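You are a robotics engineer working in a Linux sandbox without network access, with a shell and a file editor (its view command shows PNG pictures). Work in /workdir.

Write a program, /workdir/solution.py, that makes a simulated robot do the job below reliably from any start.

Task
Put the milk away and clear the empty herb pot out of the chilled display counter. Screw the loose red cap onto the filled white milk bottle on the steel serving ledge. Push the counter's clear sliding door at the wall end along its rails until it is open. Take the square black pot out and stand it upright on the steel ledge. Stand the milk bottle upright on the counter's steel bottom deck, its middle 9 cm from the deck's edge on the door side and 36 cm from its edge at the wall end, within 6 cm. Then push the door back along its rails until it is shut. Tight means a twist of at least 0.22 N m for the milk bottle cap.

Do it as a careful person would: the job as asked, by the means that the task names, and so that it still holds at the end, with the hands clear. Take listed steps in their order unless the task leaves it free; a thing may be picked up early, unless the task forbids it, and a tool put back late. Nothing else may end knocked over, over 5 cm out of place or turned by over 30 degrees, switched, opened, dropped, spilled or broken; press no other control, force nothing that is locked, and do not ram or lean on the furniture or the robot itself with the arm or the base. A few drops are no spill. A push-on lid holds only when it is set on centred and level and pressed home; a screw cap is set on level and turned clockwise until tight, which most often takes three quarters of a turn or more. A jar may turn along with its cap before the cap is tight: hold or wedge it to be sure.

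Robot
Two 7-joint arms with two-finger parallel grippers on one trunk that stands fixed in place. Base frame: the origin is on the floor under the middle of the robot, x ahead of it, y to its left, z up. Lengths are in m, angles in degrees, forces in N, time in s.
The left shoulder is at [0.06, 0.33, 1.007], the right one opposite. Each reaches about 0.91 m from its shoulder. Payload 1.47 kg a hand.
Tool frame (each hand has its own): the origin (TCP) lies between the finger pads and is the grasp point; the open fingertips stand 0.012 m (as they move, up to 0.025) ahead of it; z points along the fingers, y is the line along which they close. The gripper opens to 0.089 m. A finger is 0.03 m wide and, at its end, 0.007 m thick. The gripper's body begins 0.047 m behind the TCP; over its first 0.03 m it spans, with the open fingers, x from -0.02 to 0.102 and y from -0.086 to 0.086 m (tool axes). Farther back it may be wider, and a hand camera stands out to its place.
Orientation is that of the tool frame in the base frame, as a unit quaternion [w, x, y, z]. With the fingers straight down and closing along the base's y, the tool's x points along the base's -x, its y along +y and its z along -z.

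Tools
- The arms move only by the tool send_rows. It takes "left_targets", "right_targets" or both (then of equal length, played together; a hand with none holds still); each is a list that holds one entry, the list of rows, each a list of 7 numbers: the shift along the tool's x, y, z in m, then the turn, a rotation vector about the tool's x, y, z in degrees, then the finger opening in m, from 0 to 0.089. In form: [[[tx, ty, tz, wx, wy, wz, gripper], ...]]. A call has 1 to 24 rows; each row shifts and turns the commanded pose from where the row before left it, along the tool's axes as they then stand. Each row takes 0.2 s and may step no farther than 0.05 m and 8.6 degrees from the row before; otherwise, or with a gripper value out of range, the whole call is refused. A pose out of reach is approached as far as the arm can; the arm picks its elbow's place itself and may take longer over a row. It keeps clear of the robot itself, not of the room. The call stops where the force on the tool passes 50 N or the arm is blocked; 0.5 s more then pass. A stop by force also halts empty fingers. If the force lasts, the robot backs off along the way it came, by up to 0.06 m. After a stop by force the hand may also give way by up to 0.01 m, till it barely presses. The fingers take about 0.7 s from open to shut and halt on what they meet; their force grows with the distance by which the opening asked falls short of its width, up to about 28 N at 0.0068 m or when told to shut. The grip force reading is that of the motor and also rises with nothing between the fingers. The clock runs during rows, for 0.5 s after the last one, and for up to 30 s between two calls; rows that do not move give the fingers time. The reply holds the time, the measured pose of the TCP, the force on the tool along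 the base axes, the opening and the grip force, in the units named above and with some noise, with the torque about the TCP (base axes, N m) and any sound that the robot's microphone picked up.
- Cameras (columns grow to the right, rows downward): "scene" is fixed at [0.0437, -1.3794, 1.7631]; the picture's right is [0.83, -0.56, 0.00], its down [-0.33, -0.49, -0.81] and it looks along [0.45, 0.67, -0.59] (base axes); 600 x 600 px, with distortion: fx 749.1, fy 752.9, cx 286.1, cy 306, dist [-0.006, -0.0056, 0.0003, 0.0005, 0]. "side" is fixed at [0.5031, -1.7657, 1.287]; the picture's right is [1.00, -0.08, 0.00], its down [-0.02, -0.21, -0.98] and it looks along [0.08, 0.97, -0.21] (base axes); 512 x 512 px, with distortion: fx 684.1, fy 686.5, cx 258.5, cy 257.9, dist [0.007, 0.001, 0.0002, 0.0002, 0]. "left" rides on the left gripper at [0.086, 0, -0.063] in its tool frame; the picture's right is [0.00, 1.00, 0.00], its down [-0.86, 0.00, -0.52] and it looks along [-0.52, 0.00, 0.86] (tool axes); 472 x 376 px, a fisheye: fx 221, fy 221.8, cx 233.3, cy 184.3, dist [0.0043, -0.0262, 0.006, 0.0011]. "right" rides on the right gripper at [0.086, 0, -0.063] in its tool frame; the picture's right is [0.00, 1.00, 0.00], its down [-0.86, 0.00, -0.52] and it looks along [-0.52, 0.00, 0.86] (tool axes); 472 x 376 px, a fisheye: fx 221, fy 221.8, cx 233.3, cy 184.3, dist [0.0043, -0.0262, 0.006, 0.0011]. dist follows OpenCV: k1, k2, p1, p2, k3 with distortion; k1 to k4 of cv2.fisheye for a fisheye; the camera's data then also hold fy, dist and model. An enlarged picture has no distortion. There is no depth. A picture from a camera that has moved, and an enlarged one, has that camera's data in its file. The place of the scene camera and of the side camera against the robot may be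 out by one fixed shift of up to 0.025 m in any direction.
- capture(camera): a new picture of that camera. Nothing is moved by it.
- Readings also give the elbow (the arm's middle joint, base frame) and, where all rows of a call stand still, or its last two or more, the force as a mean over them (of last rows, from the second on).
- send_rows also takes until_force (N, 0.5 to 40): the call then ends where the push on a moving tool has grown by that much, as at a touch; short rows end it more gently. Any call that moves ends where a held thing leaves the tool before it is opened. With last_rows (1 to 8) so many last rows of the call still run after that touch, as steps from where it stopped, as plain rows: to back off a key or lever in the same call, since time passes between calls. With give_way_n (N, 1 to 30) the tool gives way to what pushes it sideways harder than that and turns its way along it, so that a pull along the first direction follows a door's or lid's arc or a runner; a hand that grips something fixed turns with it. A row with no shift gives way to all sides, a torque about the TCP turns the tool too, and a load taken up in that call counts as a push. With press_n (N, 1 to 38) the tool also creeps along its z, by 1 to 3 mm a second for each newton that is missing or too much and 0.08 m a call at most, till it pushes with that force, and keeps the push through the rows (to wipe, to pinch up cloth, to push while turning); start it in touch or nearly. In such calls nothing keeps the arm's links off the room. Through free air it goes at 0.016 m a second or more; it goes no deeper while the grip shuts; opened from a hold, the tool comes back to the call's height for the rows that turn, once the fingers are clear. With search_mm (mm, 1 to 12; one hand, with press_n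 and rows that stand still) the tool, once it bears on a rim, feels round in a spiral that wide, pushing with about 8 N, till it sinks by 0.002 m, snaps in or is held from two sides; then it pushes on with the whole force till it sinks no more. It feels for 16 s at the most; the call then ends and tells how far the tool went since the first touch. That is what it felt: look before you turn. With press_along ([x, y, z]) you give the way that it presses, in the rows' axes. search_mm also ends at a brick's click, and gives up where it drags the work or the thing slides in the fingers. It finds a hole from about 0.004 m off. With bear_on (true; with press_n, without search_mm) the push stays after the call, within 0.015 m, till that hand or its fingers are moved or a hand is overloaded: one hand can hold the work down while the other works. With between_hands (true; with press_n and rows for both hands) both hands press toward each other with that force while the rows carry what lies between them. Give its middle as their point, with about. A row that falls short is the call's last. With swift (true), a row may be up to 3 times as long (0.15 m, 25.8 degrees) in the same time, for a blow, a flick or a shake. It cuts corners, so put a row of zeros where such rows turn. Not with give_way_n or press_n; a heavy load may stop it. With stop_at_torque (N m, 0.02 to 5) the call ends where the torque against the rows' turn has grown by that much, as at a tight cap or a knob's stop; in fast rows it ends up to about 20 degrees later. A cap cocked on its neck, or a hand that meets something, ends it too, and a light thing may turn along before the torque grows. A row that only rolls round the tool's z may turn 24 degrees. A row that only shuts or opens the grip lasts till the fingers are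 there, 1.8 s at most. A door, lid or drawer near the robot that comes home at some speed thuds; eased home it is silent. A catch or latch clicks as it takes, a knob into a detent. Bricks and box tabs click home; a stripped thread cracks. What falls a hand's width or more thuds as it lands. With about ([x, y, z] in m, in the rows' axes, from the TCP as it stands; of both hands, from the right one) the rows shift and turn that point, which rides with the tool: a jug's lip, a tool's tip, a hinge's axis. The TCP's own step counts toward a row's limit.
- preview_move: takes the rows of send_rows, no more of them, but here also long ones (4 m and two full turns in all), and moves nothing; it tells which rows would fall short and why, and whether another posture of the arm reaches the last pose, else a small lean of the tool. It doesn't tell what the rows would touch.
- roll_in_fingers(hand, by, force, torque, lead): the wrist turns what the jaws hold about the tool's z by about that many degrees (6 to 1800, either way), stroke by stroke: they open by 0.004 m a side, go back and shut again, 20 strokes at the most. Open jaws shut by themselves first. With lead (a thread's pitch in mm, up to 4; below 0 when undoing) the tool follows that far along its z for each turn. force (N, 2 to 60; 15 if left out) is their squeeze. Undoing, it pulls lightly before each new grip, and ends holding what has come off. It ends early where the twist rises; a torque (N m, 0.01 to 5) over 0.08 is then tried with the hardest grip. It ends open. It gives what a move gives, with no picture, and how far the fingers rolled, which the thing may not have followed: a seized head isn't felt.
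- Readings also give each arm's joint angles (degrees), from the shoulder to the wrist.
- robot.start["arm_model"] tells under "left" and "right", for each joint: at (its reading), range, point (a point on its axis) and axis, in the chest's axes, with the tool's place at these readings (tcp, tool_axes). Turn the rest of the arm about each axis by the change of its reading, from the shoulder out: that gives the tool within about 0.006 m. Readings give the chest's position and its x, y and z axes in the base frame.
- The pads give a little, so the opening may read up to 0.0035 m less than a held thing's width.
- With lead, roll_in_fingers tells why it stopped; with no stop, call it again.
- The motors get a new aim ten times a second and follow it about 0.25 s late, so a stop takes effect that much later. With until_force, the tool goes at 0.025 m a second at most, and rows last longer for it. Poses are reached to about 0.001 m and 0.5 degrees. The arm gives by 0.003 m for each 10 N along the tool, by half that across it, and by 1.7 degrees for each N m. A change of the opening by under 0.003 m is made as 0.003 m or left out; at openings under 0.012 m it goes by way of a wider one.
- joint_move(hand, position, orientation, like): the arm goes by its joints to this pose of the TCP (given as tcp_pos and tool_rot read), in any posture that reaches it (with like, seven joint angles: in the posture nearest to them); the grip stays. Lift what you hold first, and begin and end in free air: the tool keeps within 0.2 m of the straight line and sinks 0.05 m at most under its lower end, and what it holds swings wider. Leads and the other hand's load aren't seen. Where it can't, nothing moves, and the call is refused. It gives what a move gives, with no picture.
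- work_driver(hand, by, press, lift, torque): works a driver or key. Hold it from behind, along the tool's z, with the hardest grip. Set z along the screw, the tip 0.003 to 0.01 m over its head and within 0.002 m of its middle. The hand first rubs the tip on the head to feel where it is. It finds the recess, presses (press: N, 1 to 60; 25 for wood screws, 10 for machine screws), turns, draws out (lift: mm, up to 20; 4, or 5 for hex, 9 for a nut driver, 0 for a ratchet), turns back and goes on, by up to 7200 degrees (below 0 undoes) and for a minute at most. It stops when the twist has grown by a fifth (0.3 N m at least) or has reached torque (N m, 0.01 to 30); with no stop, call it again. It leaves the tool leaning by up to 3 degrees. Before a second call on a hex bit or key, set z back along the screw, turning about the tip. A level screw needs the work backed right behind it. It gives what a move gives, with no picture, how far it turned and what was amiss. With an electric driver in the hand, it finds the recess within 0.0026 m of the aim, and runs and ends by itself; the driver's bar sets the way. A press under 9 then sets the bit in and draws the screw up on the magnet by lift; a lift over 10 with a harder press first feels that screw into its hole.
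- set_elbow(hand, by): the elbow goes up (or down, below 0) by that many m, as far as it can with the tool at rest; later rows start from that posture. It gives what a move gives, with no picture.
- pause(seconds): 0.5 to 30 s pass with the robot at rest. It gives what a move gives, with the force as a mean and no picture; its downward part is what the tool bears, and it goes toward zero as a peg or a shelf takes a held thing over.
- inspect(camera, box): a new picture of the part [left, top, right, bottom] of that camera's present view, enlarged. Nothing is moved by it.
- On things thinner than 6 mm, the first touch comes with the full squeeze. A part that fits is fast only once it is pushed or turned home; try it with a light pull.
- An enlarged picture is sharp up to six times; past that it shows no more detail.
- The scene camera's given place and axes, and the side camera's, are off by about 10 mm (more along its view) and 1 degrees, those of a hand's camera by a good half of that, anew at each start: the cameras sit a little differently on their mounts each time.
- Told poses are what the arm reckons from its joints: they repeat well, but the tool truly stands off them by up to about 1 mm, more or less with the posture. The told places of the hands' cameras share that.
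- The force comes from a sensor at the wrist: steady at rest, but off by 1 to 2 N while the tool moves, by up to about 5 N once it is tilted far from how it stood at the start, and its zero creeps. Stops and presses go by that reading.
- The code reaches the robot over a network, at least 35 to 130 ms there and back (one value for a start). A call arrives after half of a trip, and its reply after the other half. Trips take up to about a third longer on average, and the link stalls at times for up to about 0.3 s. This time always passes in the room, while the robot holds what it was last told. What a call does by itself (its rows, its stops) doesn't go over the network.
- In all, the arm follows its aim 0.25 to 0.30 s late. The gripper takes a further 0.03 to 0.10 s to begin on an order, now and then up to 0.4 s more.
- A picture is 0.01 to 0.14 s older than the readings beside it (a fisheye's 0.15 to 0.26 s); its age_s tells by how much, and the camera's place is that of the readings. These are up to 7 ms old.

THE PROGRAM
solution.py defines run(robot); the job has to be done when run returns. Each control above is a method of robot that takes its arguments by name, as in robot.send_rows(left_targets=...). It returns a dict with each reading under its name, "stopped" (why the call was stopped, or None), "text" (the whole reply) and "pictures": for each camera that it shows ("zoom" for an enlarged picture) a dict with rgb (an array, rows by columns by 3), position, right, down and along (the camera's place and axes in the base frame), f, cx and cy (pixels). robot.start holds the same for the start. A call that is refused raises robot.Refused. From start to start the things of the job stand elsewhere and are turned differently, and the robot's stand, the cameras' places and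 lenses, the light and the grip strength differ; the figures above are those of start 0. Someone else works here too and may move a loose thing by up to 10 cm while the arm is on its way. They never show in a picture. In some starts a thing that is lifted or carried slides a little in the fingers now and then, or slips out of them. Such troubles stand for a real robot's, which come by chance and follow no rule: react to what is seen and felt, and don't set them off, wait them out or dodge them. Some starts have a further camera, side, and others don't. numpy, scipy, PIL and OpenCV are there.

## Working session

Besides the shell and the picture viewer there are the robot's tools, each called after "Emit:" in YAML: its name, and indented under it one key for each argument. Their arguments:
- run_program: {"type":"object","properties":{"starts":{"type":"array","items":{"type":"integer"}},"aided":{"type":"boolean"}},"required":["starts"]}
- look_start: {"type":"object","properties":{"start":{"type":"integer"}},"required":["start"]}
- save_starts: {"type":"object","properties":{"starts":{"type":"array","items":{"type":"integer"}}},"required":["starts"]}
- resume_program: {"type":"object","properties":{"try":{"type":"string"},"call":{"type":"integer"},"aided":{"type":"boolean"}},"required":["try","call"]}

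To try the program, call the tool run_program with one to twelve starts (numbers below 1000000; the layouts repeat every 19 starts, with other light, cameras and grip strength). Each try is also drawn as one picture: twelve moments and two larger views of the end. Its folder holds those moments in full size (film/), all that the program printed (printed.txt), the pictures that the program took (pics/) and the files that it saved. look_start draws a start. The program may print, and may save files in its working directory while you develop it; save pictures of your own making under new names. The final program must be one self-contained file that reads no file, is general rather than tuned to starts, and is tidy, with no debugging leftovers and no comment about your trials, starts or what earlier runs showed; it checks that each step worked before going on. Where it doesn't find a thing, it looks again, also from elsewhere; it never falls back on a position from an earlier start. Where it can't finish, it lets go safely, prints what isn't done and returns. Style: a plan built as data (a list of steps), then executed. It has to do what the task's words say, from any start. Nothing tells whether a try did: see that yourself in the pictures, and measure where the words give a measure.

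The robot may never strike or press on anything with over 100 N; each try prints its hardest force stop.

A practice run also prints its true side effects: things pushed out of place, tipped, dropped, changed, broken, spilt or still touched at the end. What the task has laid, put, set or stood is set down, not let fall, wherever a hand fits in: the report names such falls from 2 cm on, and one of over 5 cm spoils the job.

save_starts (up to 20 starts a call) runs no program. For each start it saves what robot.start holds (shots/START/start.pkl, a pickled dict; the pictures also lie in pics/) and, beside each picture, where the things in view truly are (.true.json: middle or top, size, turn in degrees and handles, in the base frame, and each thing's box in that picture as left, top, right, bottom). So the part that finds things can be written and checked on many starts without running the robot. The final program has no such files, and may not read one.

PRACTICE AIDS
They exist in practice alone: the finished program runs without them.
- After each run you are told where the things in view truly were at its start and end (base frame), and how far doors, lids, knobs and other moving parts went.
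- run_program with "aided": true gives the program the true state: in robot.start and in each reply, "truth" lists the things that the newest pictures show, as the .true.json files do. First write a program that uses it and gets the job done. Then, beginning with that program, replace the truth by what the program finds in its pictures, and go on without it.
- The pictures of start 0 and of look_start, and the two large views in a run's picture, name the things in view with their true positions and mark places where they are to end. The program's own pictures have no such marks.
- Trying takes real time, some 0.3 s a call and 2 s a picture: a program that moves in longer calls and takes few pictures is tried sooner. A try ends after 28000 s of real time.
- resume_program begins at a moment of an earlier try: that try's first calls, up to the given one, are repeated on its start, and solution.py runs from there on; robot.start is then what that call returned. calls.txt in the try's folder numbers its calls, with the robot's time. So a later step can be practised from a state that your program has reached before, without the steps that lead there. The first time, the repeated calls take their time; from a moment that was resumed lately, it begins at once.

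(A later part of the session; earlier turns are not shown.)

View /workdir/pics/m_scene0.png

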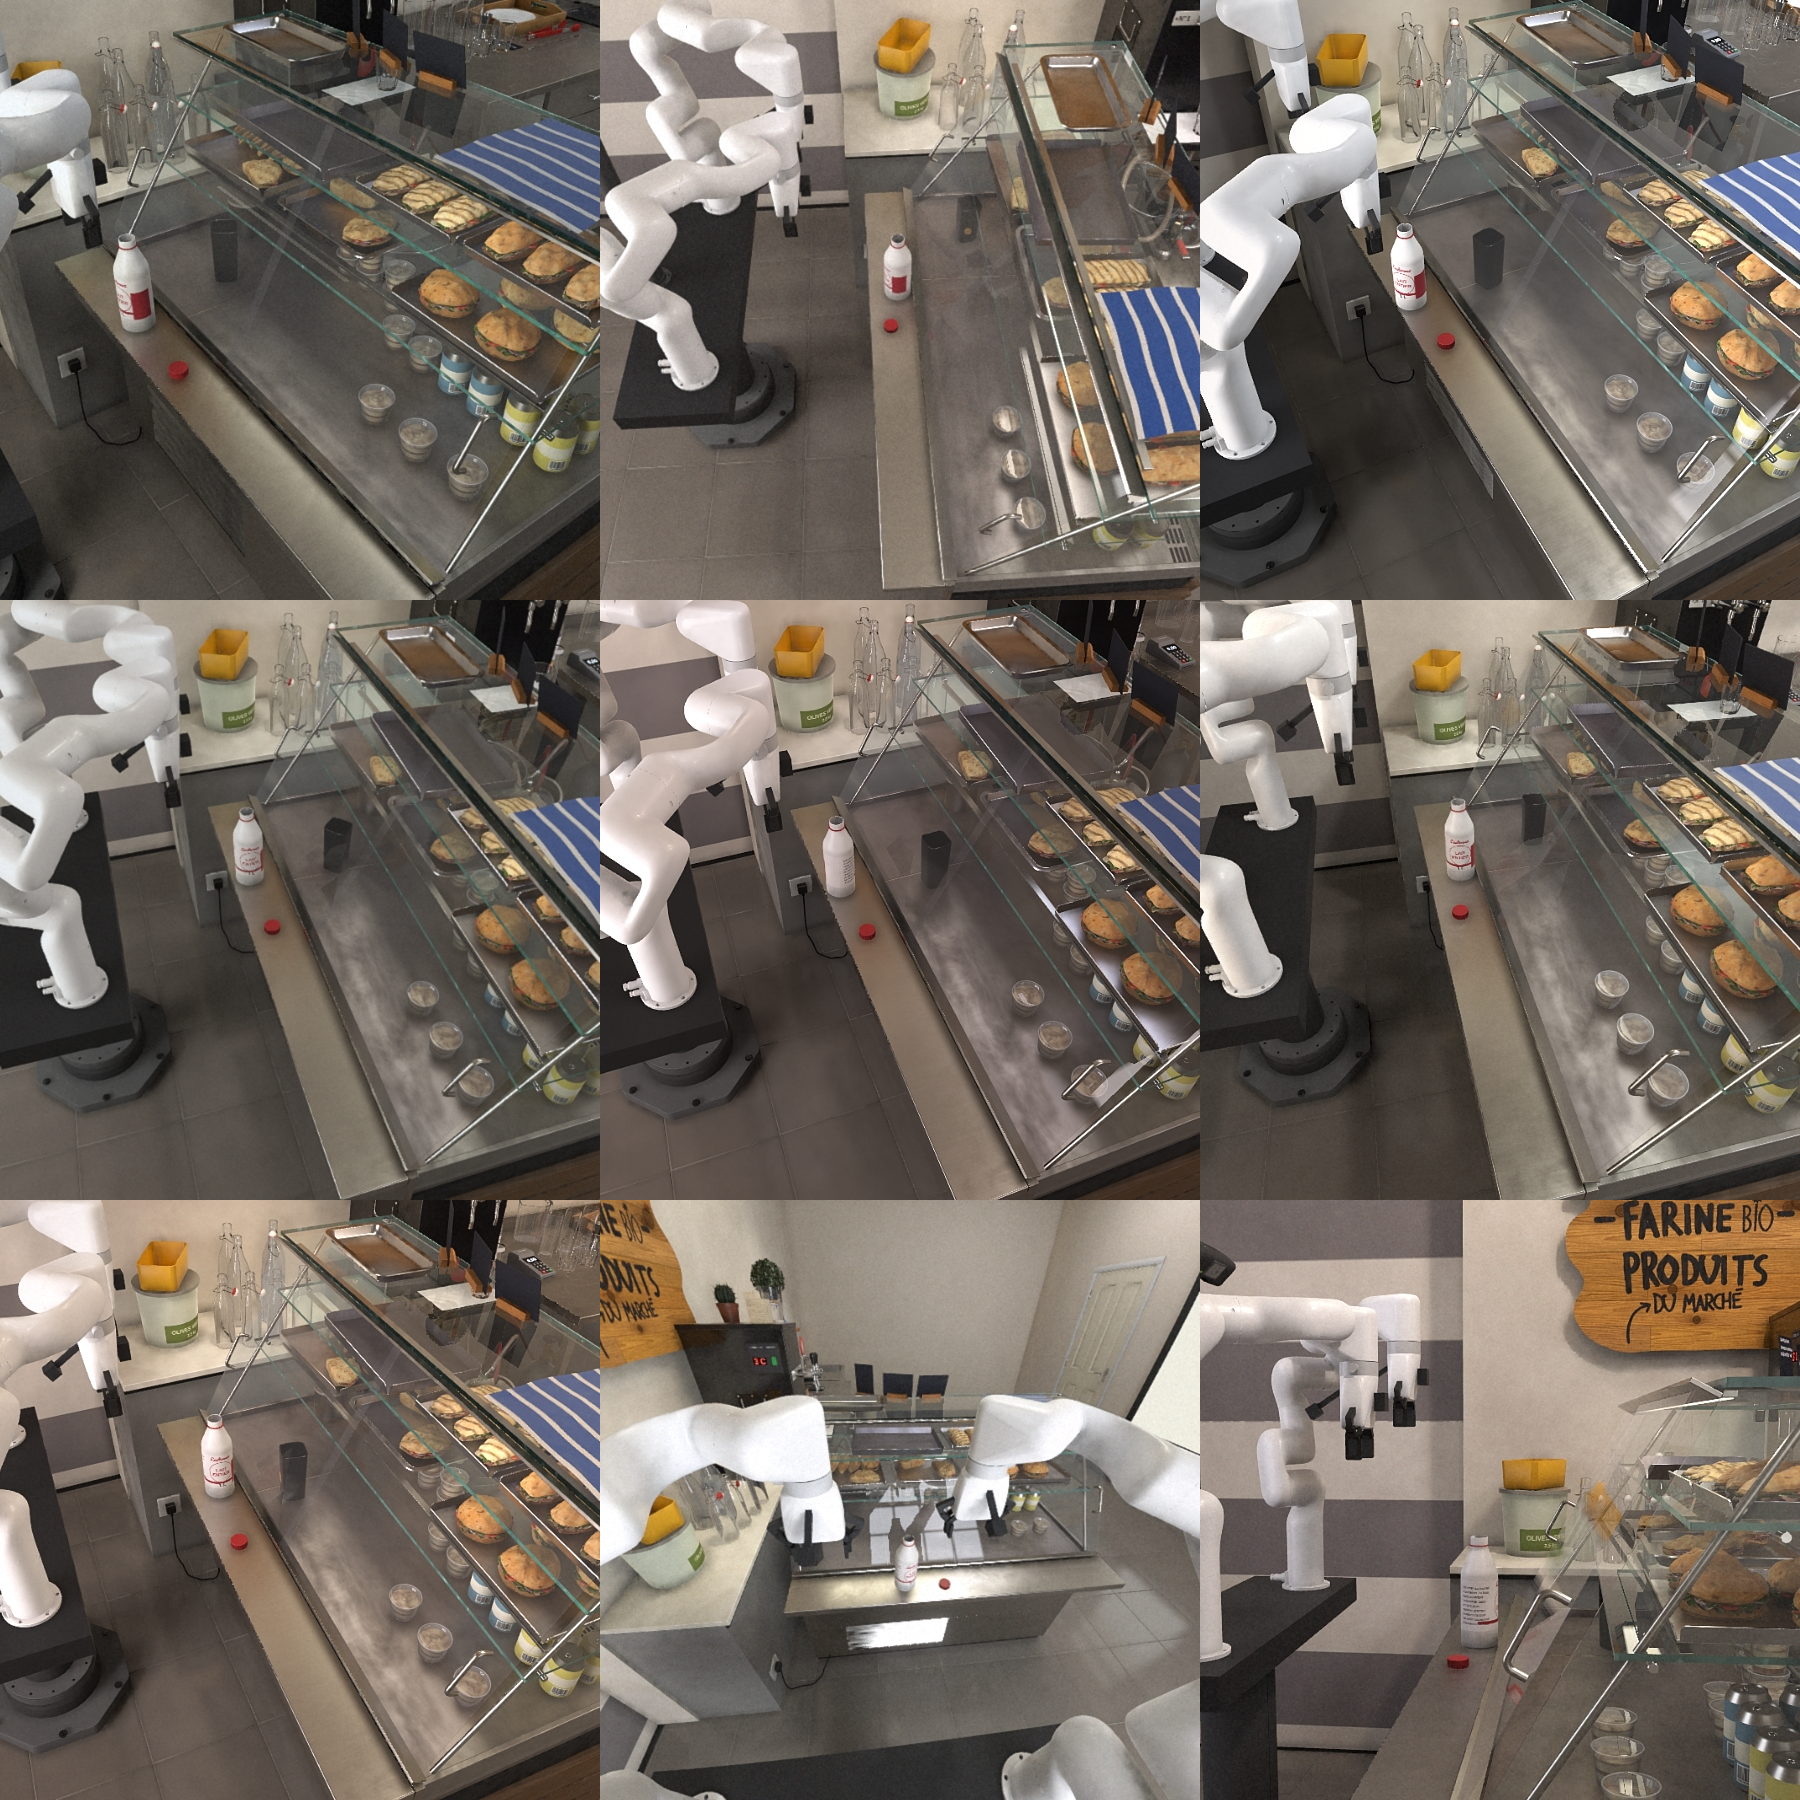

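```bash
cd /workdir; python3 - <<'E'
from PIL import Image
im=Image.new('RGB',(472*4,376*4))
for k,i in enumerate([0,1,7,13,9,12,16,18]):
    im.paste(Image.open(f'/workdir/shots/{i}/pics/000_left.png'),((k%2)*944,(k//2)*376))
    im.paste(Image.open(f'/workdir/shots/{i}/pics/000_right.png'),((k%2)*944+472,(k//2)*376))
im.save('/workdir/pics/m_hand.png')
im=Image.new('RGB',(1800,1200))
for k,(i,c) in enumerate([(13,'scene'),(13,'side'),(2,'side'),(15,'side'),(12,'side'),(14,'side')]):
    im.paste(Image.open(f'/workdir/shots/{i}/pics/000_{c}.png').resize((600,600)),((k%3)*600,(k//3)*600))
im.save('/workdir/pics/m_side.png')
E
for i in 1 3 7 13; do cat shots/$i/pics/000_left.json; echo; cat shots/$i/pics/000_right.json; echo;  cat shots/$i/pics/000_scene.json; echo; done
```

```text
{"position": [0.2789, 0.1427, 1.1611], "right": [0.0011, 1.0, -0.0003], "down": [0.8561, -0.0008, 0.5168], "along": [0.5168, -0.0008, -0.8561], "f": 221.0, "cx": 233.3, "cy": 184.3, "fy": 221.8, "dist": [0.0043, -0.0262, 0.006, 0.0011], "model": "fisheye", "age_s": 0.177}
{"position": [0.2783, -0.1422, 1.1719], "right": [0.0012, 1.0, -0.0009], "down": [0.8566, -0.0006, 0.516], "along": [0.516, -0.0014, -0.8566], "f": 221.0, "cx": 233.3, "cy": 184.3, "fy": 221.8, "dist": [0.0043, -0.0262, 0.006, 0.0011], "model": "fisheye", "age_s": 0.178}
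{"position": [0.5497, -1.2035, 2.1138], "right": [0.9984, -0.0568, 0.0], "down": [-0.0456, -0.8019, -0.5958], "along": [0.0338, 0.5948, -0.8032], "f": 599.0, "cx": 286.1, "cy": 306.0, "fy": 602.0, "dist": [-0.006, -0.0056, 0.0003, 0.0005, 0], "model": "radial", "age_s": 0.089}
{"position": [0.2969, 0.0816, 1.1596], "right": [-0.0031, 1.0, 0.0012], "down": [0.8572, 0.0021, 0.5149], "along": [0.5149, 0.0026, -0.8573], "f": 221.0, "cx": 233.3, "cy": 184.3, "fy": 221.8, "dist": [0.0043, -0.0262, 0.006, 0.0011], "model": "fisheye", "age_s": 0.208}
{"position": [0.258, -0.1862, 1.2093], "right": [-0.0014, 1.0, 0.0019], "down": [0.8562, 0.0002, 0.5167], "along": [0.5167, 0.0023, -0.8562], "f": 221.0, "cx": 233.3, "cy": 184.3, "fy": 221.8, "dist": [0.0043, -0.0262, 0.006, 0.0011], "model": "fisheye", "age_s": 0.155}
{"position": [0.2649, -1.3505, 1.9415], "right": [0.9572, -0.2895, 0.0], "down": [-0.2048, -0.6771, -0.7068], "along": [0.2046, 0.6765, -0.7074], "f": 642.0, "cx": 286.1, "cy": 306.0, "fy": 645.3, "dist": [-0.006, -0.0056, 0.0003, 0.0005, 0], "model": "radial", "age_s": 0.109}
{"position": [0.2983, 0.072, 1.2113], "right": [-0.0014, 1.0, -0.0002], "down": [0.8556, 0.0013, 0.5175], "along": [0.5175, 0.0005, -0.8556], "f": 221.0, "cx": 233.3, "cy": 184.3, "fy": 221.8, "dist": [0.0043, -0.0262, 0.006, 0.0011], "model": "fisheye", "age_s": 0.245}
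{"position": [0.353, -0.2506, 1.1951], "right": [0.0012, 1.0, 0.0001], "down": [0.8556, -0.0011, 0.5177], "along": [0.5177, -0.0005, -0.8556], "f": 221.0, "cx": 233.3, "cy": 184.3, "fy": 221.8, "dist": [0.0043, -0.0262, 0.006, 0.0011], "model": "fisheye", "age_s": 0.182}
{"position": [0.0173, -0.0124, 1.4988], "right": [-0.1031, -0.9947, 0.0], "down": [-0.5844, 0.0606, -0.8092], "along": [0.8049, -0.0834, -0.5875], "f": 258.7, "cx": 286.1, "cy": 306.0, "fy": 260.0, "dist": [-0.006, -0.0056, 0.0003, 0.0005, 0], "model": "radial", "age_s": 0.045}
{"position": [0.2738, 0.5305, 1.1553], "right": [0.0016, 1.0, -0.0005], "down": [0.8559, -0.0011, 0.5172], "along": [0.5172, -0.0014, -0.8559], "f": 221.0, "cx": 233.3, "cy": 184.3, "fy": 221.8, "dist": [0.0043, -0.0262, 0.006, 0.0011], "model": "fisheye", "age_s": 0.21}
{"position": [0.3051, 0.0031, 1.2039], "right": [0.0001, 1.0, -0.0009], "down": [0.8558, 0.0005, 0.5173], "along": [0.5173, -0.0008, -0.8558], "f": 221.0, "cx": 233.3, "cy": 184.3, "fy": 221.8, "dist": [0.0043, -0.0262, 0.006, 0.0011], "model": "fisheye", "age_s": 0.248}
{"position": [1.0517, -1.0186, 1.6852], "right": [0.9635, 0.2676, 0.0], "down": [0.1481, -0.5332, -0.8329], "along": [-0.2229, 0.8025, -0.5534], "f": 742.9, "cx": 286.1, "cy": 306.0, "fy": 746.6, "dist": [-0.006, -0.0056, 0.0003, 0.0005, 0], "model": "radial", "age_s": 0.098}
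```

View /workdir/pics/m_hand.png

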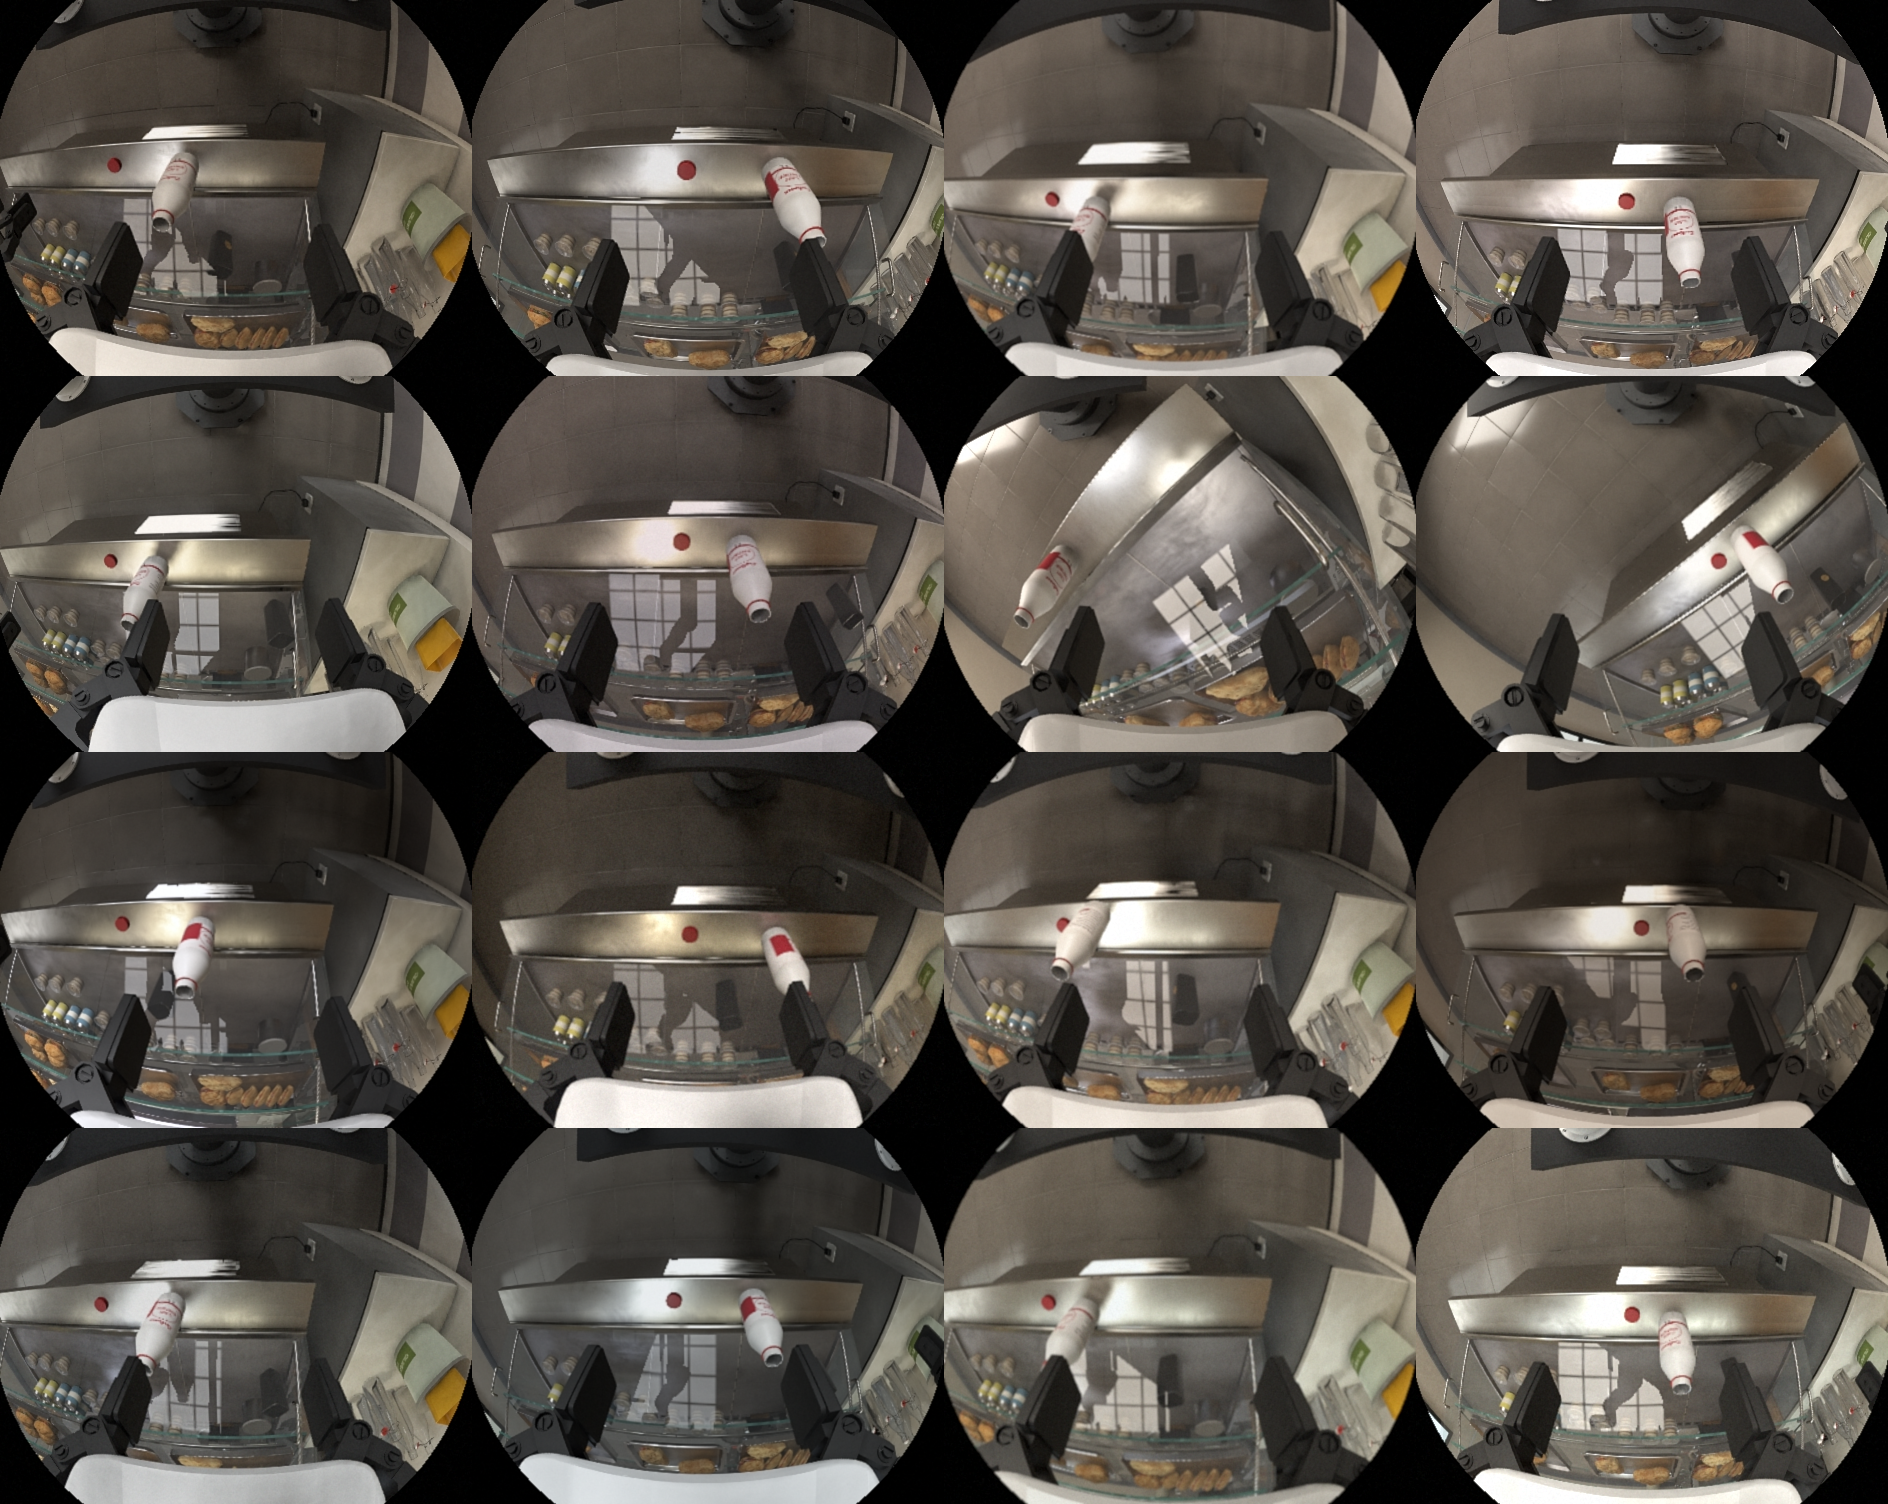

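View /workdir/pics/m_side.png

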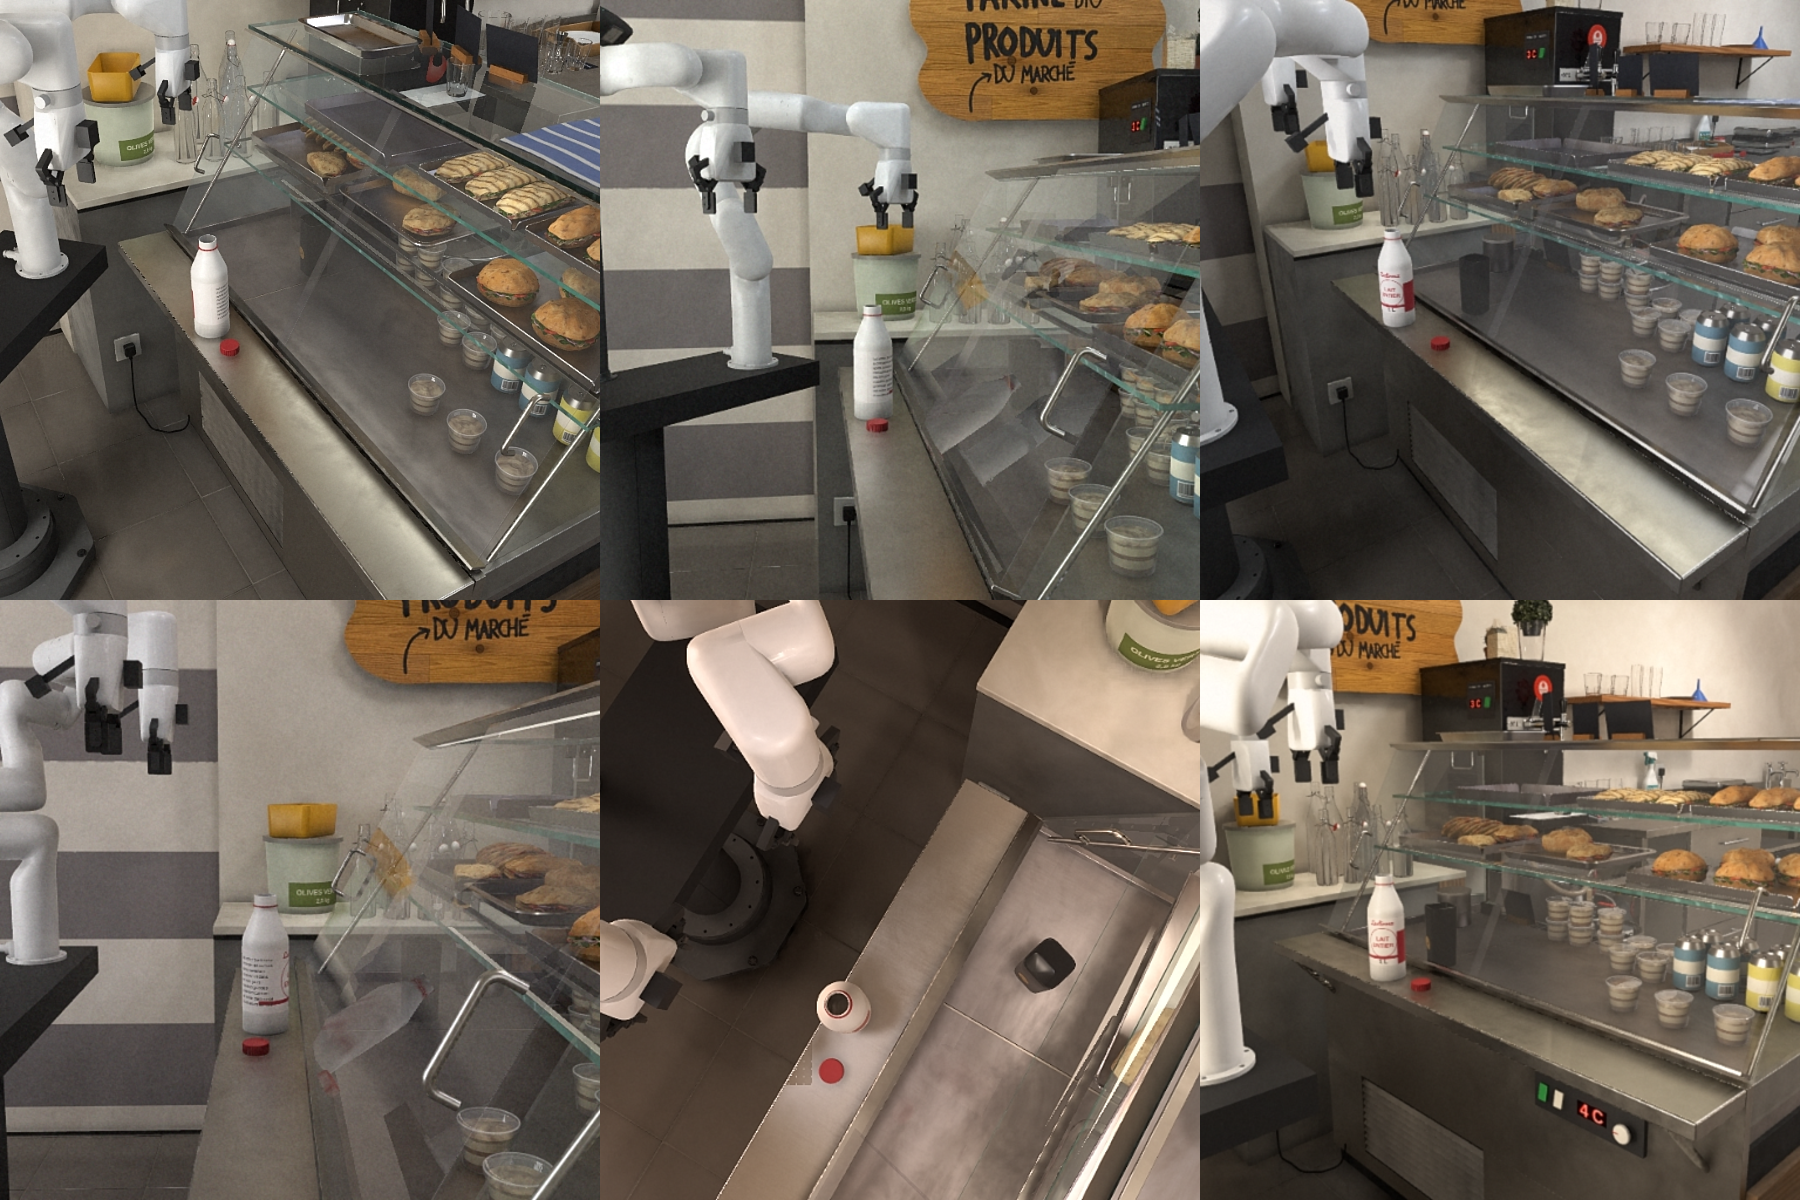

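```bash
mkdir -p /workdir/dev; cd /workdir; cat > dev/base.py <<'E'
import math, pickle, time
import numpy as np, cv2
from scipy.spatial.transform import Rotation
from scipy.optimize import least_squares

def unit(v):
    v = np.asarray(v, float); return v / np.linalg.norm(v)
def rot(v):
    return cv2.Rodrigues(np.asarray(v, float).reshape(3,1))[0]
def rotvec(R):
    return Rotation.from_matrix(R).as_rotvec()
def from_quat(q):
    return Rotation.from_quat([q[1], q[2], q[3], q[0]]).as_matrix()
def to_quat(R):
    x, y, z, w = Rotation.from_matrix(R).as_quat(); return [float(w), float(x), float(y), float(z)]
def aim(az, pitch, up=True):
    a, p = math.radians(az), math.radians(pitch)
    z = np.array([math.cos(a)*math.cos(p), math.sin(a)*math.cos(p), -math.sin(p)])
    y = np.array([math.sin(a), -math.cos(a), 0.0]) * (1 if up else -1)
    return np.column_stack([np.cross(y, z), y, z])

class Kin:
    def __init__(s, m, chest):
        s.at = np.radians(m['at']); s.lo, s.hi = np.radians(np.array(m['range'])).T
        s.pt = np.array(m['point']) + chest; s.ax = np.array([unit(a) for a in m['axis']])
        s.tcp = np.array(m['tcp']) + chest
        u, _, vt = np.linalg.svd(np.array(m['tool_axes']).T); s.R = u @ vt
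    def fk(s, q):
        R, t = np.eye(3), np.zeros(3); P=[];A=[]
        for i in range(7):
            P.append(R @ s.pt[i] + t); A.append(R @ s.ax[i])
            Ri = rot(s.ax[i] * (q[i] - s.at[i]))
            t = R @ (s.pt[i] - Ri @ s.pt[i]) + t; R = R @ Ri
        return R @ s.tcp + t, R @ s.R, np.array(P), np.array(A)
    def ik(s, p, R, q0, it=60):
        q = np.array(q0, float)
        for _ in range(it):
            t, Rt, P, A = s.fk(q)
            e = np.r_[p - t, 0.3*rotvec(R @ Rt.T)]
            if np.linalg.norm(e) < 3e-4: return q
            J = np.vstack([np.cross(A, t - P).T, 0.3*A.T])
            d = J.T @ np.linalg.solve(J @ J.T + 1e-3*np.eye(6), e)
            q = np.clip(q + d * min(1, 0.4/np.abs(d).max()), s.lo+0.05, s.hi-0.05)
        return None

def cam_R(c): return np.column_stack([c['right'], c['down'], c['along']])
def project(c, X):
    Y = (np.atleast_2d(X) - c['position']) @ cam_R(c)
    fy = c.get('fy', c['f'])
    if c.get('model') == 'fisheye':
        r = np.hypot(Y[:,0], Y[:,1]) + 1e-12; th = np.arctan2(r, Y[:,2]); k = c['dist']
        d = th*(1 + k[0]*th**2 + k[1]*th**4 + k[2]*th**6 + k[3]*th**8)
        x, y = Y[:,0]*d/r, Y[:,1]*d/r
    else:
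        x, y = Y[:,0]/Y[:,2], Y[:,1]/Y[:,2]
        if c.get('dist') is not None:
            k = c['dist']; r2 = x*x+y*y; g = 1+k[0]*r2+k[1]*r2*r2+k[4]*r2**3
            x, y = x*g+2*k[2]*x*y+k[3]*(r2+2*x*x), y*g+k[2]*(r2+2*y*y)+2*k[3]*x*y
    return np.column_stack([c['f']*x + c['cx'], fy*y + c['cy']])
def rays(c, uv):
    uv = np.atleast_2d(np.asarray(uv,float)); x = (uv[:,0]-c['cx'])/c['f']; y = (uv[:,1]-c['cy'])/c.get('fy', c['f'])
    if c.get('model') == 'fisheye':
        d = np.hypot(x, y)+1e-12; th = d.copy(); k = c['dist']
        for _ in range(12): th = d/(1 + k[0]*th**2 + k[1]*th**4 + k[2]*th**6 + k[3]*th**8)
        Y = np.column_stack([x/d*np.sin(th), y/d*np.sin(th), np.cos(th)])
    else:
        if c.get('dist') is not None:
            k = c['dist']; x0,y0=x.copy(),y.copy()
            for _ in range(6):
                r2=x*x+y*y; g=1+k[0]*r2+k[1]*r2*r2
                x,y=(x0-2*k[2]*x*y-k[3]*(r2+2*x*x))/g,(y0-k[2]*(r2+2*y*y)-2*k[3]*x*y)/g
        Y = np.column_stack([x, y, np.ones_like(x)]); Y /= np.linalg.norm(Y,axis=1)[:,None]
    return Y @ cam_R(c).T

class Bot:
    def __init__(s, robot):
        s.r = robot; s.last = dict(robot.start)
        s.kin = {h: Kin(robot.start['arm_model'][h], np.array(robot.start['chest position'])) for h in ('left','right')}
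        s.grip = {'left':0.089,'right':0.089}; s.shots=[]
    def call(s, name, **k):
        o = getattr(s.r, name)(**k); s.last.update(o); return o
    def pose(s, h): return np.array(s.last[h+'_tcp_pos']), from_quat(s.last[h+'_tool_rot'])
    def q(s, h): return np.radians(s.last[h+'_joint angles'])
    def move(s, h, p=None, R=None, grip=None, step=0.04, turn=8.0, hold=0, **k):
        p0, R0 = s.pose(h)
        p = p0 if p is None else np.asarray(p,float); R = R0 if R is None else R
        if grip is not None: s.grip[h] = grip
        w = rotvec(R0.T @ R)
        n = max(1, math.ceil(np.linalg.norm(p-p0)/step), math.ceil(np.degrees(np.linalg.norm(w))/turn))
        rows = [[*map(float,(R0 @ rot(w*i/n)).T @ (p-p0)/n), *map(float,np.degrees(w)/n), s.grip[h]] for i in range(n)] + [[0,0,0,0,0,0,s.grip[h]]]*hold
        for i in range(0, len(rows), 24):
            o = s.call('send_rows', **{h+'_targets': [rows[i:i+24]]}, **k)
            if o['stopped']: break
        p1,R1=s.pose(h)
        print(f"t={o['time']:.1f} {h} -> {np.round(p,4)} err {np.round((p1-p)*1000,1)} {np.degrees(np.linalg.norm(rotvec(R1.T@R))):.1f}deg F {o[h+'_ft_force']} T {o[h+'_ft_torque']} w {o[h+'_width']} q {o[h+'_joint angles']} stop {o['stopped']} pics {list(o.get('pictures',{}))}")
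        return o
    def jmove(s,h,p,R,like=None):
        k={} if like is None else {'like':[float(v) for v in np.degrees(like)]}
        o=s.call('joint_move',hand=h,position=[float(v) for v in p],orientation=to_quat(R),**k)
        print(f"t={o['time']:.1f} J {h} -> {np.round(p,4)} got {o[h+'_tcp_pos']} q {o[h+'_joint angles']} like {k} stop {o['stopped']}")
        return o
    def shot(s, cam, box=None, tag=''):
        o = s.call('capture', camera=cam) if box is None else s.call('inspect', camera=cam, box=box)
        c = dict(list(o['pictures'].values())[0]); c['cam']=cam; c['tag']=tag; c['box']=box
        c['read']={k:v for k,v in s.last.items() if k not in('pictures','arm_model')}
        s.shots.append(c); return c
    def save(s,name='shots.pkl'):
        pickle.dump(s.shots,open(name,'wb'))
E
cat > dev/e1.py <<'E'
def run(robot):
    b=Bot(robot)
    try:
        print(robot.start.get('truth'))
        o=b.move('left',[0.38,0.2,1.15]); print(o['text']); print([k for k in o])
        b.move('right',[0.38,-0.35,1.15])
        b.shot('left'); 
        c=b.shot('left',[150,120,310,260]); print({k:(v if k!='rgb' else v.shape) for k,v in c.items() if k!='read'})
        c=b.shot('left',[350,150,430,230]); print({k:(v if k!='rgb' else v.shape) for k,v in c.items() if k!='read'})
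        c=b.shot('side',[100,80,220,220]); print({k:(v if k!='rgb' else v.shape) for k,v in c.items() if k!='read'})
        for p,az,pitch in [([0.45,0.22,1.1],0,45),([0.52,0.15,1.0],10,20),([0.55,0.28,1.0],-20,20),([0.55,0.15,0.86],0,10),([0.55,0.12,1.1],30,30)]:
            R=aim(az,pitch)
            if pitch==45:
                q=b.kin['left'].ik(np.array(p),R,np.radians([10,-20,0,70,0,40,10])); b.jmove('left',p,R,q)
            else: b.move('left',p,R)
            c=b.shot('left')
            b.shot('left',[136,60,336,260])
            t,Rt,_,_=b.kin['left'].fk(b.q('left')); print('fk',t-b.pose('left')[0])
        b.shot('side'); b.shot('scene')
        print(robot.preview_move(left_targets=[[[0,0,0.5,0,0,0,0.05]]]))
    finally:
        b.save()
E
cat dev/base.py dev/e1.py > solution.py
```

```text
(no output)
```

Emit:
run_program:
  starts: [0]
  aided: true

```text
start 0: the program ran to its end; ended at 17 s after 24 calls; force stops 0; side effects: none; picture: runs/002_start0/film.png
truly, at the start (base frame, m): milk bottle middle [0.558, -0.043, 0.825], turned -79.0 degrees; wall end sliding door middle [0.774, 0.001, 0.964], slid to 0.0 (shut 0.0, open 0.54); square herb pot middle [0.849, 0.043, 0.755], turned -123.0 degrees; steel serving ledge top [0.555, -0.312, 0.71], turned 0.0 degrees; display counter deck top [0.93, -0.312, 0.68], turned 0.0 degrees; milk bottle cap middle [0.55, -0.25, 0.718], turned 0.0 degrees
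truly, at the end (base frame, m): milk bottle middle [0.558, -0.043, 0.825], turned -79.0 degrees; wall end sliding door middle [0.774, 0.001, 0.964], slid to 0.0 (shut 0.0, open 0.54); square herb pot middle [0.849, 0.043, 0.755], turned -123.0 degrees; steel serving ledge top [0.555, -0.312, 0.71], turned 0.0 degrees; display counter deck top [0.93, -0.312, 0.68], turned 0.0 degrees; small flatbread sandwich middle [0.953, 0.023, 0.954]
truly, parts that move: wall end sliding door slides from 0 (shut) to 540 (open) mm: 0 at the start, 0 to 0 on the way, 0 at the end; swing stopper turns from 0 (shut) to 125 (open) degrees: 116.4 at the start, 116.4 to 116.4 on the way, 116.4 at the end
31, -1.7657,  1.287 ]), 'right': array([ 0.9967, -0.0811,  0.    ]), 'down': array([-0.0174, -0.2135, -0.9768]), 'along': array([ 0.0792,  0.9736, -0.2142]), 'f': 2512.1, 'cx': 617.5, 'cy': 650.7, 'age_s': 0.028, 'rgb': (512, 512, 3), 'cam': 'side', 'tag': '', 'box': [100, 80, 220, 220]}
t=8.2 J left -> [0.45 0.22 1.1 ] got [0.4497, 0.2203, 1.1002] q [3.9, -46.0, 14.4, 151.6, -4.6, 30.2, 21.3] like {'like': [4.191704555219722, -45.8698448428192, 14.18314330952486, 151.5898841538839, -5.249135264923997, 30.160676522772494, 21.713493502825294]} stop None
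fk [ 6.07432148e-05 -9.37426749e-05  4.60527236e-05]
t=9.9 left -> [0.52 0.15 1.  ] err [ 0.  -0.6 -1.1] 0.4deg F [-0.4, -0.1, 0.4] T [-0.02, -0.03, -0.02] w 0.0889 q [-50.2, -57.3, 79.1, 155.7, -5.6, -13.7, 66.0] stop None pics []
fk [ 9.14293184e-05 -3.76821959e-04  2.43497011e-04]
t=11.8 left -> [0.55 0.28 1.  ] err [-0.6  1.2  0.6] 0.5deg F [-0.3, 0.1, 0.2] T [0.01, -0.02, -0.02] w 0.0889 q [-109.5, -22.3, 91.2, 152.8, -47.0, -65.3, 36.3] stop None pics []
fk [-3.20262614e-05 -5.53949172e-04 -1.16991870e-04]
t=13.8 left -> [0.55 0.15 0.86] err [ 0.6 -0.5  1.3] 0.6deg F [-0.2, 0.1, 0.9] T [-0.01, 0.12, -0.01] w 0.0889 q [-96.1, -60.0, 134.4, 145.4, 37.8, -61.6, 39.6] stop None pics []
fk [1.09395785e-04 4.96754770e-04 4.81561117e-05]
t=16.6 left -> [0.55 0.12 1.1 ] err [-1.2 -1.4  0.2] 0.4deg F [0.1, 0.1, 0.9] T [-0.07, 0.07, -0.03] w 0.0889 q [-60.0, -70.1, 73.0, 122.5, 30.6, 39.9, 39.1] stop None pics []
fk [1.35004843e-04 1.94117969e-04 9.94361512e-05]
{'stopped': None, 'text': 'every row is in reach', 'every row is in reach': '', 'truth': [{'name': 'milk bottle', 'centre': [0.558, -0.043, 0.825], 'size': [0.078, 0.078, 0.23], 'yaw': -79.0, 'tilt': 0, 'foot_top_z': [0.71, 0.94]}, {'name': 'wall end sliding door', 'centre': [0.774, 0.001, 0.964], 'handles': [[0.726, 0.268, 0.941]], 'moves': 'slides', 'axis': [0.0, -1.0, 0.0], 'now': 0.0, 'shut_open': [0.0, 0.54]}, {'name': 'square herb pot', 'centre': [0.849, 0.043, 0.755], 'size': [0.068, 0.068, 0.15], 'yaw': -123.0, 'tilt': 0, 'foot_top_z': [0.68, 0.83]}, {'name': 'steel serving ledge', 'top': [0.555, -0.312, 0.71], 'size': [0.12, 1.2], 'yaw': 0.0}, {'name': 'display counter deck', 'top': [0.93, -0.312, 0.68], 'size': [0.44, 1.18], 'yaw': 0.0}, {'name': 'small flatbread sandwich', 'centre': [0.953, 0.023, 0.954],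 'corners': [[0.937, 0.085, 0.95], [0.908, -0.026, 0.949], [0.949, -0.041, 0.952], [0.996, 0.061, 0.958]], 'top_z': 0.974}], 'pictures': {}}
```

```bash
cd /workdir; ls runs/002_start0 runs/002_start0/*/; cut -c1-600 runs/002_start0/printed.txt | sed -n 2,32p; head -8 runs/002_start0/calls.txt | cut -c1-200
```

```text
runs/002_start0:
calls.txt
film
film.png
pics
printed.txt
shots.pkl
solution.py

runs/002_start0/film/:
00_0s.png
01_0s.png
02_8s.png
03_8s.png
04_8s.png
05_14s.png
06_14s.png
07_17s.png
08_17s.png
09_17s.png
10_17s.png
11_17s.png

runs/002_start0/pics/:
000_left.json
000_left.png
000_right.json
000_right.png
000_scene.json
000_scene.png
000_side.json
000_side.png
003_left.json
003_left.png
004_zoom.json
004_zoom.png
005_zoom.json
005_zoom.png
006_zoom.json
006_zoom.png
009_left.json
009_left.png
010_zoom.json
010_zoom.png
012_left.json
012_left.png
013_zoom.json
013_zoom.png
015_left.json
015_left.png
016_zoom.json
016_zoom.png
019_left.json
019_left.png
020_zoom.json
020_zoom.png
022_left.json
022_left.png
023_zoom.json
023_zoom.png
024_side.json
024_side.png
025_scene.json
025_scene.png
t=1.5 left -> [0.38 0.2  1.15] err [ 0.   0.2 -0.7] 0.2deg F [0.0, 0.3, -0.1] T [-0.05, -0.01, 0.0] w 0.0889 q [31.7, -23.5, -7.1, 109.6, -2.7, 93.7, -155.0] stop None pics []
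time: 1.5
left_tcp_pos: [0.38, 0.2002, 1.1493]
left_tool_rot: [0.0, 0.001, 1.0, -0.001]
left_ft_force: [0.0, 0.3, -0.1]
left_ft_torque: [-0.05, -0.01, 0.0]
left_width: 0.0889
left_finger_force: 0.0
left_joint angles: [31.7, -23.5, -7.1, 109.6, -2.7, 93.7, -155.0]
left_elbow: [0.005, 0.3721, 1.2961]
right_tcp_pos: [0.4154, -0.2048, 1.0892]
right_tool_rot: [0.0, 0.0, 1.0, 0.0]
right_ft_force: [0.2, -0.1, 0.6]
right_ft_torque: [0.0, 0.03, 0.0]
right_width: 0.0889
right_finger_force: 0.1
right_joint angles: [83.3, -33.1, -46.8, 115.4, -23.5, 88.7, -137.9]
right_elbow: [0.0829, -0.4628, 1.2721]
left joints allow a turn about the tool's z of: [20.0, -360.0]
chest position: [0.0001, 0.0, 1.0072]
chest axes: [[1.0, 0.0, 0.0], [0.0, 1.0, 0.0], [0.0, 0.0, 1.0]]
['stopped', 'text', 'time', 'left_tcp_pos', 'left_tool_rot', 'left_ft_force', 'left_ft_torque', 'left_width', 'left_finger_force', 'left_joint angles', 'left_elbow', 'right_tcp_pos', 'right_tool_rot', 'right_ft_force', 'right_ft_torque', 'right_width', 'right_finger_force', 'right_joint angles', 'right_elbow', "left joints allow a turn about the tool's z of", 'chest position', 'chest axes', 'truth', 'pictures']
t=3.2 right -> [ 0.38 -0.35  1.15] err [-0.8  0.2  0. ] 0.2deg F [-0.2, -0.2, -0.2] T [0.04, -0.02, 0.0] w 0.0889 q [71.8, -48.0, -40.7, 110.6, -30.3, 106.8, -147.8] stop None pics []
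{'position': array([0.2936, 0.2009, 1.2128]), 'right': array([ 1.2e-03,  1.0e+00, -1.0e-04]), 'down': array([ 0.8555, -0.001 ,  0.5178]), 'along': array([ 5.178e-01, -7.000e-04, -8.555e-01]), 'f': 596.8, 'cx': 246.4, 'cy': 217.9, 'age_s': 0.2, 'rgb': (472, 472, 3), 'cam': 'left', 'tag': '', 'box': [150, 120, 310, 260]}
{'position': array([0.2936, 0.2009, 1.2128]), 'right': array([ 1.1e-03,  1.0e+00, -2.0e-04]), 'down': array([ 0.8555, -0.0009,  0.5178]), 'along': array([ 5.178e-01, -7.000e-04, -8.555e-01]), 'f': 668.6, 'cx': -390.4, 'cy': 210.0, 'age_s': 0.174, 'rgb': (472, 472, 3), 'cam': 'left', 'tag': '', 'box': [350, 150, 430, 230]}
{'position': array([ 0.5031, -1.7657,  1.287 ]), 'right': array([ 0.9967, -0.0811,  0.    ]), 'down': array([-0.0174, -0.2135, -0.9768]), 'along': array([ 0.0792,  0.9736, -0.2142]), 'f': 2512.1, 'cx': 617.5, 'cy': 650.7, 'age_s': 0.028, 'rgb': (512, 512, 3), 'cam': 'side', 'tag': '', 'box': [100, 80, 220, 220]}
t=8.2 J left -> [0.45 0.22 1.1 ] got [0.4497, 0.2203, 1.1002] q [3.9, -46.0, 14.4, 151.6, -4.6, 30.2, 21.3] like {'like': [4.191704555219722, -45.8698448428192, 14.18314330952486, 151.5898841538839, -5.249135264923997, 30.160676522772494, 21.713493502825294]} stop None
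fk [ 6.07432148e-05 -9.37426749e-05  4.60527236e-05]
t=9.9 left -> [0.52 0.15 1.  ] err [ 0.  -0.6 -1.1] 0.4deg F [-0.4, -0.1, 0.4] T [-0.02, -0.03, -0.02] w 0.0889 q [-50.2, -57.3, 79.1, 155.7, -5.6, -13.7, 66.0] stop None pics []
fk [ 9.14293184e-05 -3.76821959e-04  2.43497011e-04]
t=11.8 left -> [0.55 0.28 1.  ] err [-0.6  1.2  0.6] 0.5deg F [-0.3, 0.1, 0.2] T [0.01, -0.02, -0.02] w 0.0889 q [-109.5, -22.3, 91.2, 152.8, -47.0, -65.3, 36.3] stop None pics []
1 1.5 s send_rows
2 3.2 s send_rows
3 3.4 s capture
4 3.5 s inspect
5 3.7 s inspect
6 3.8 s inspect
7 8.2 s joint_move
8 8.3 s capture
```

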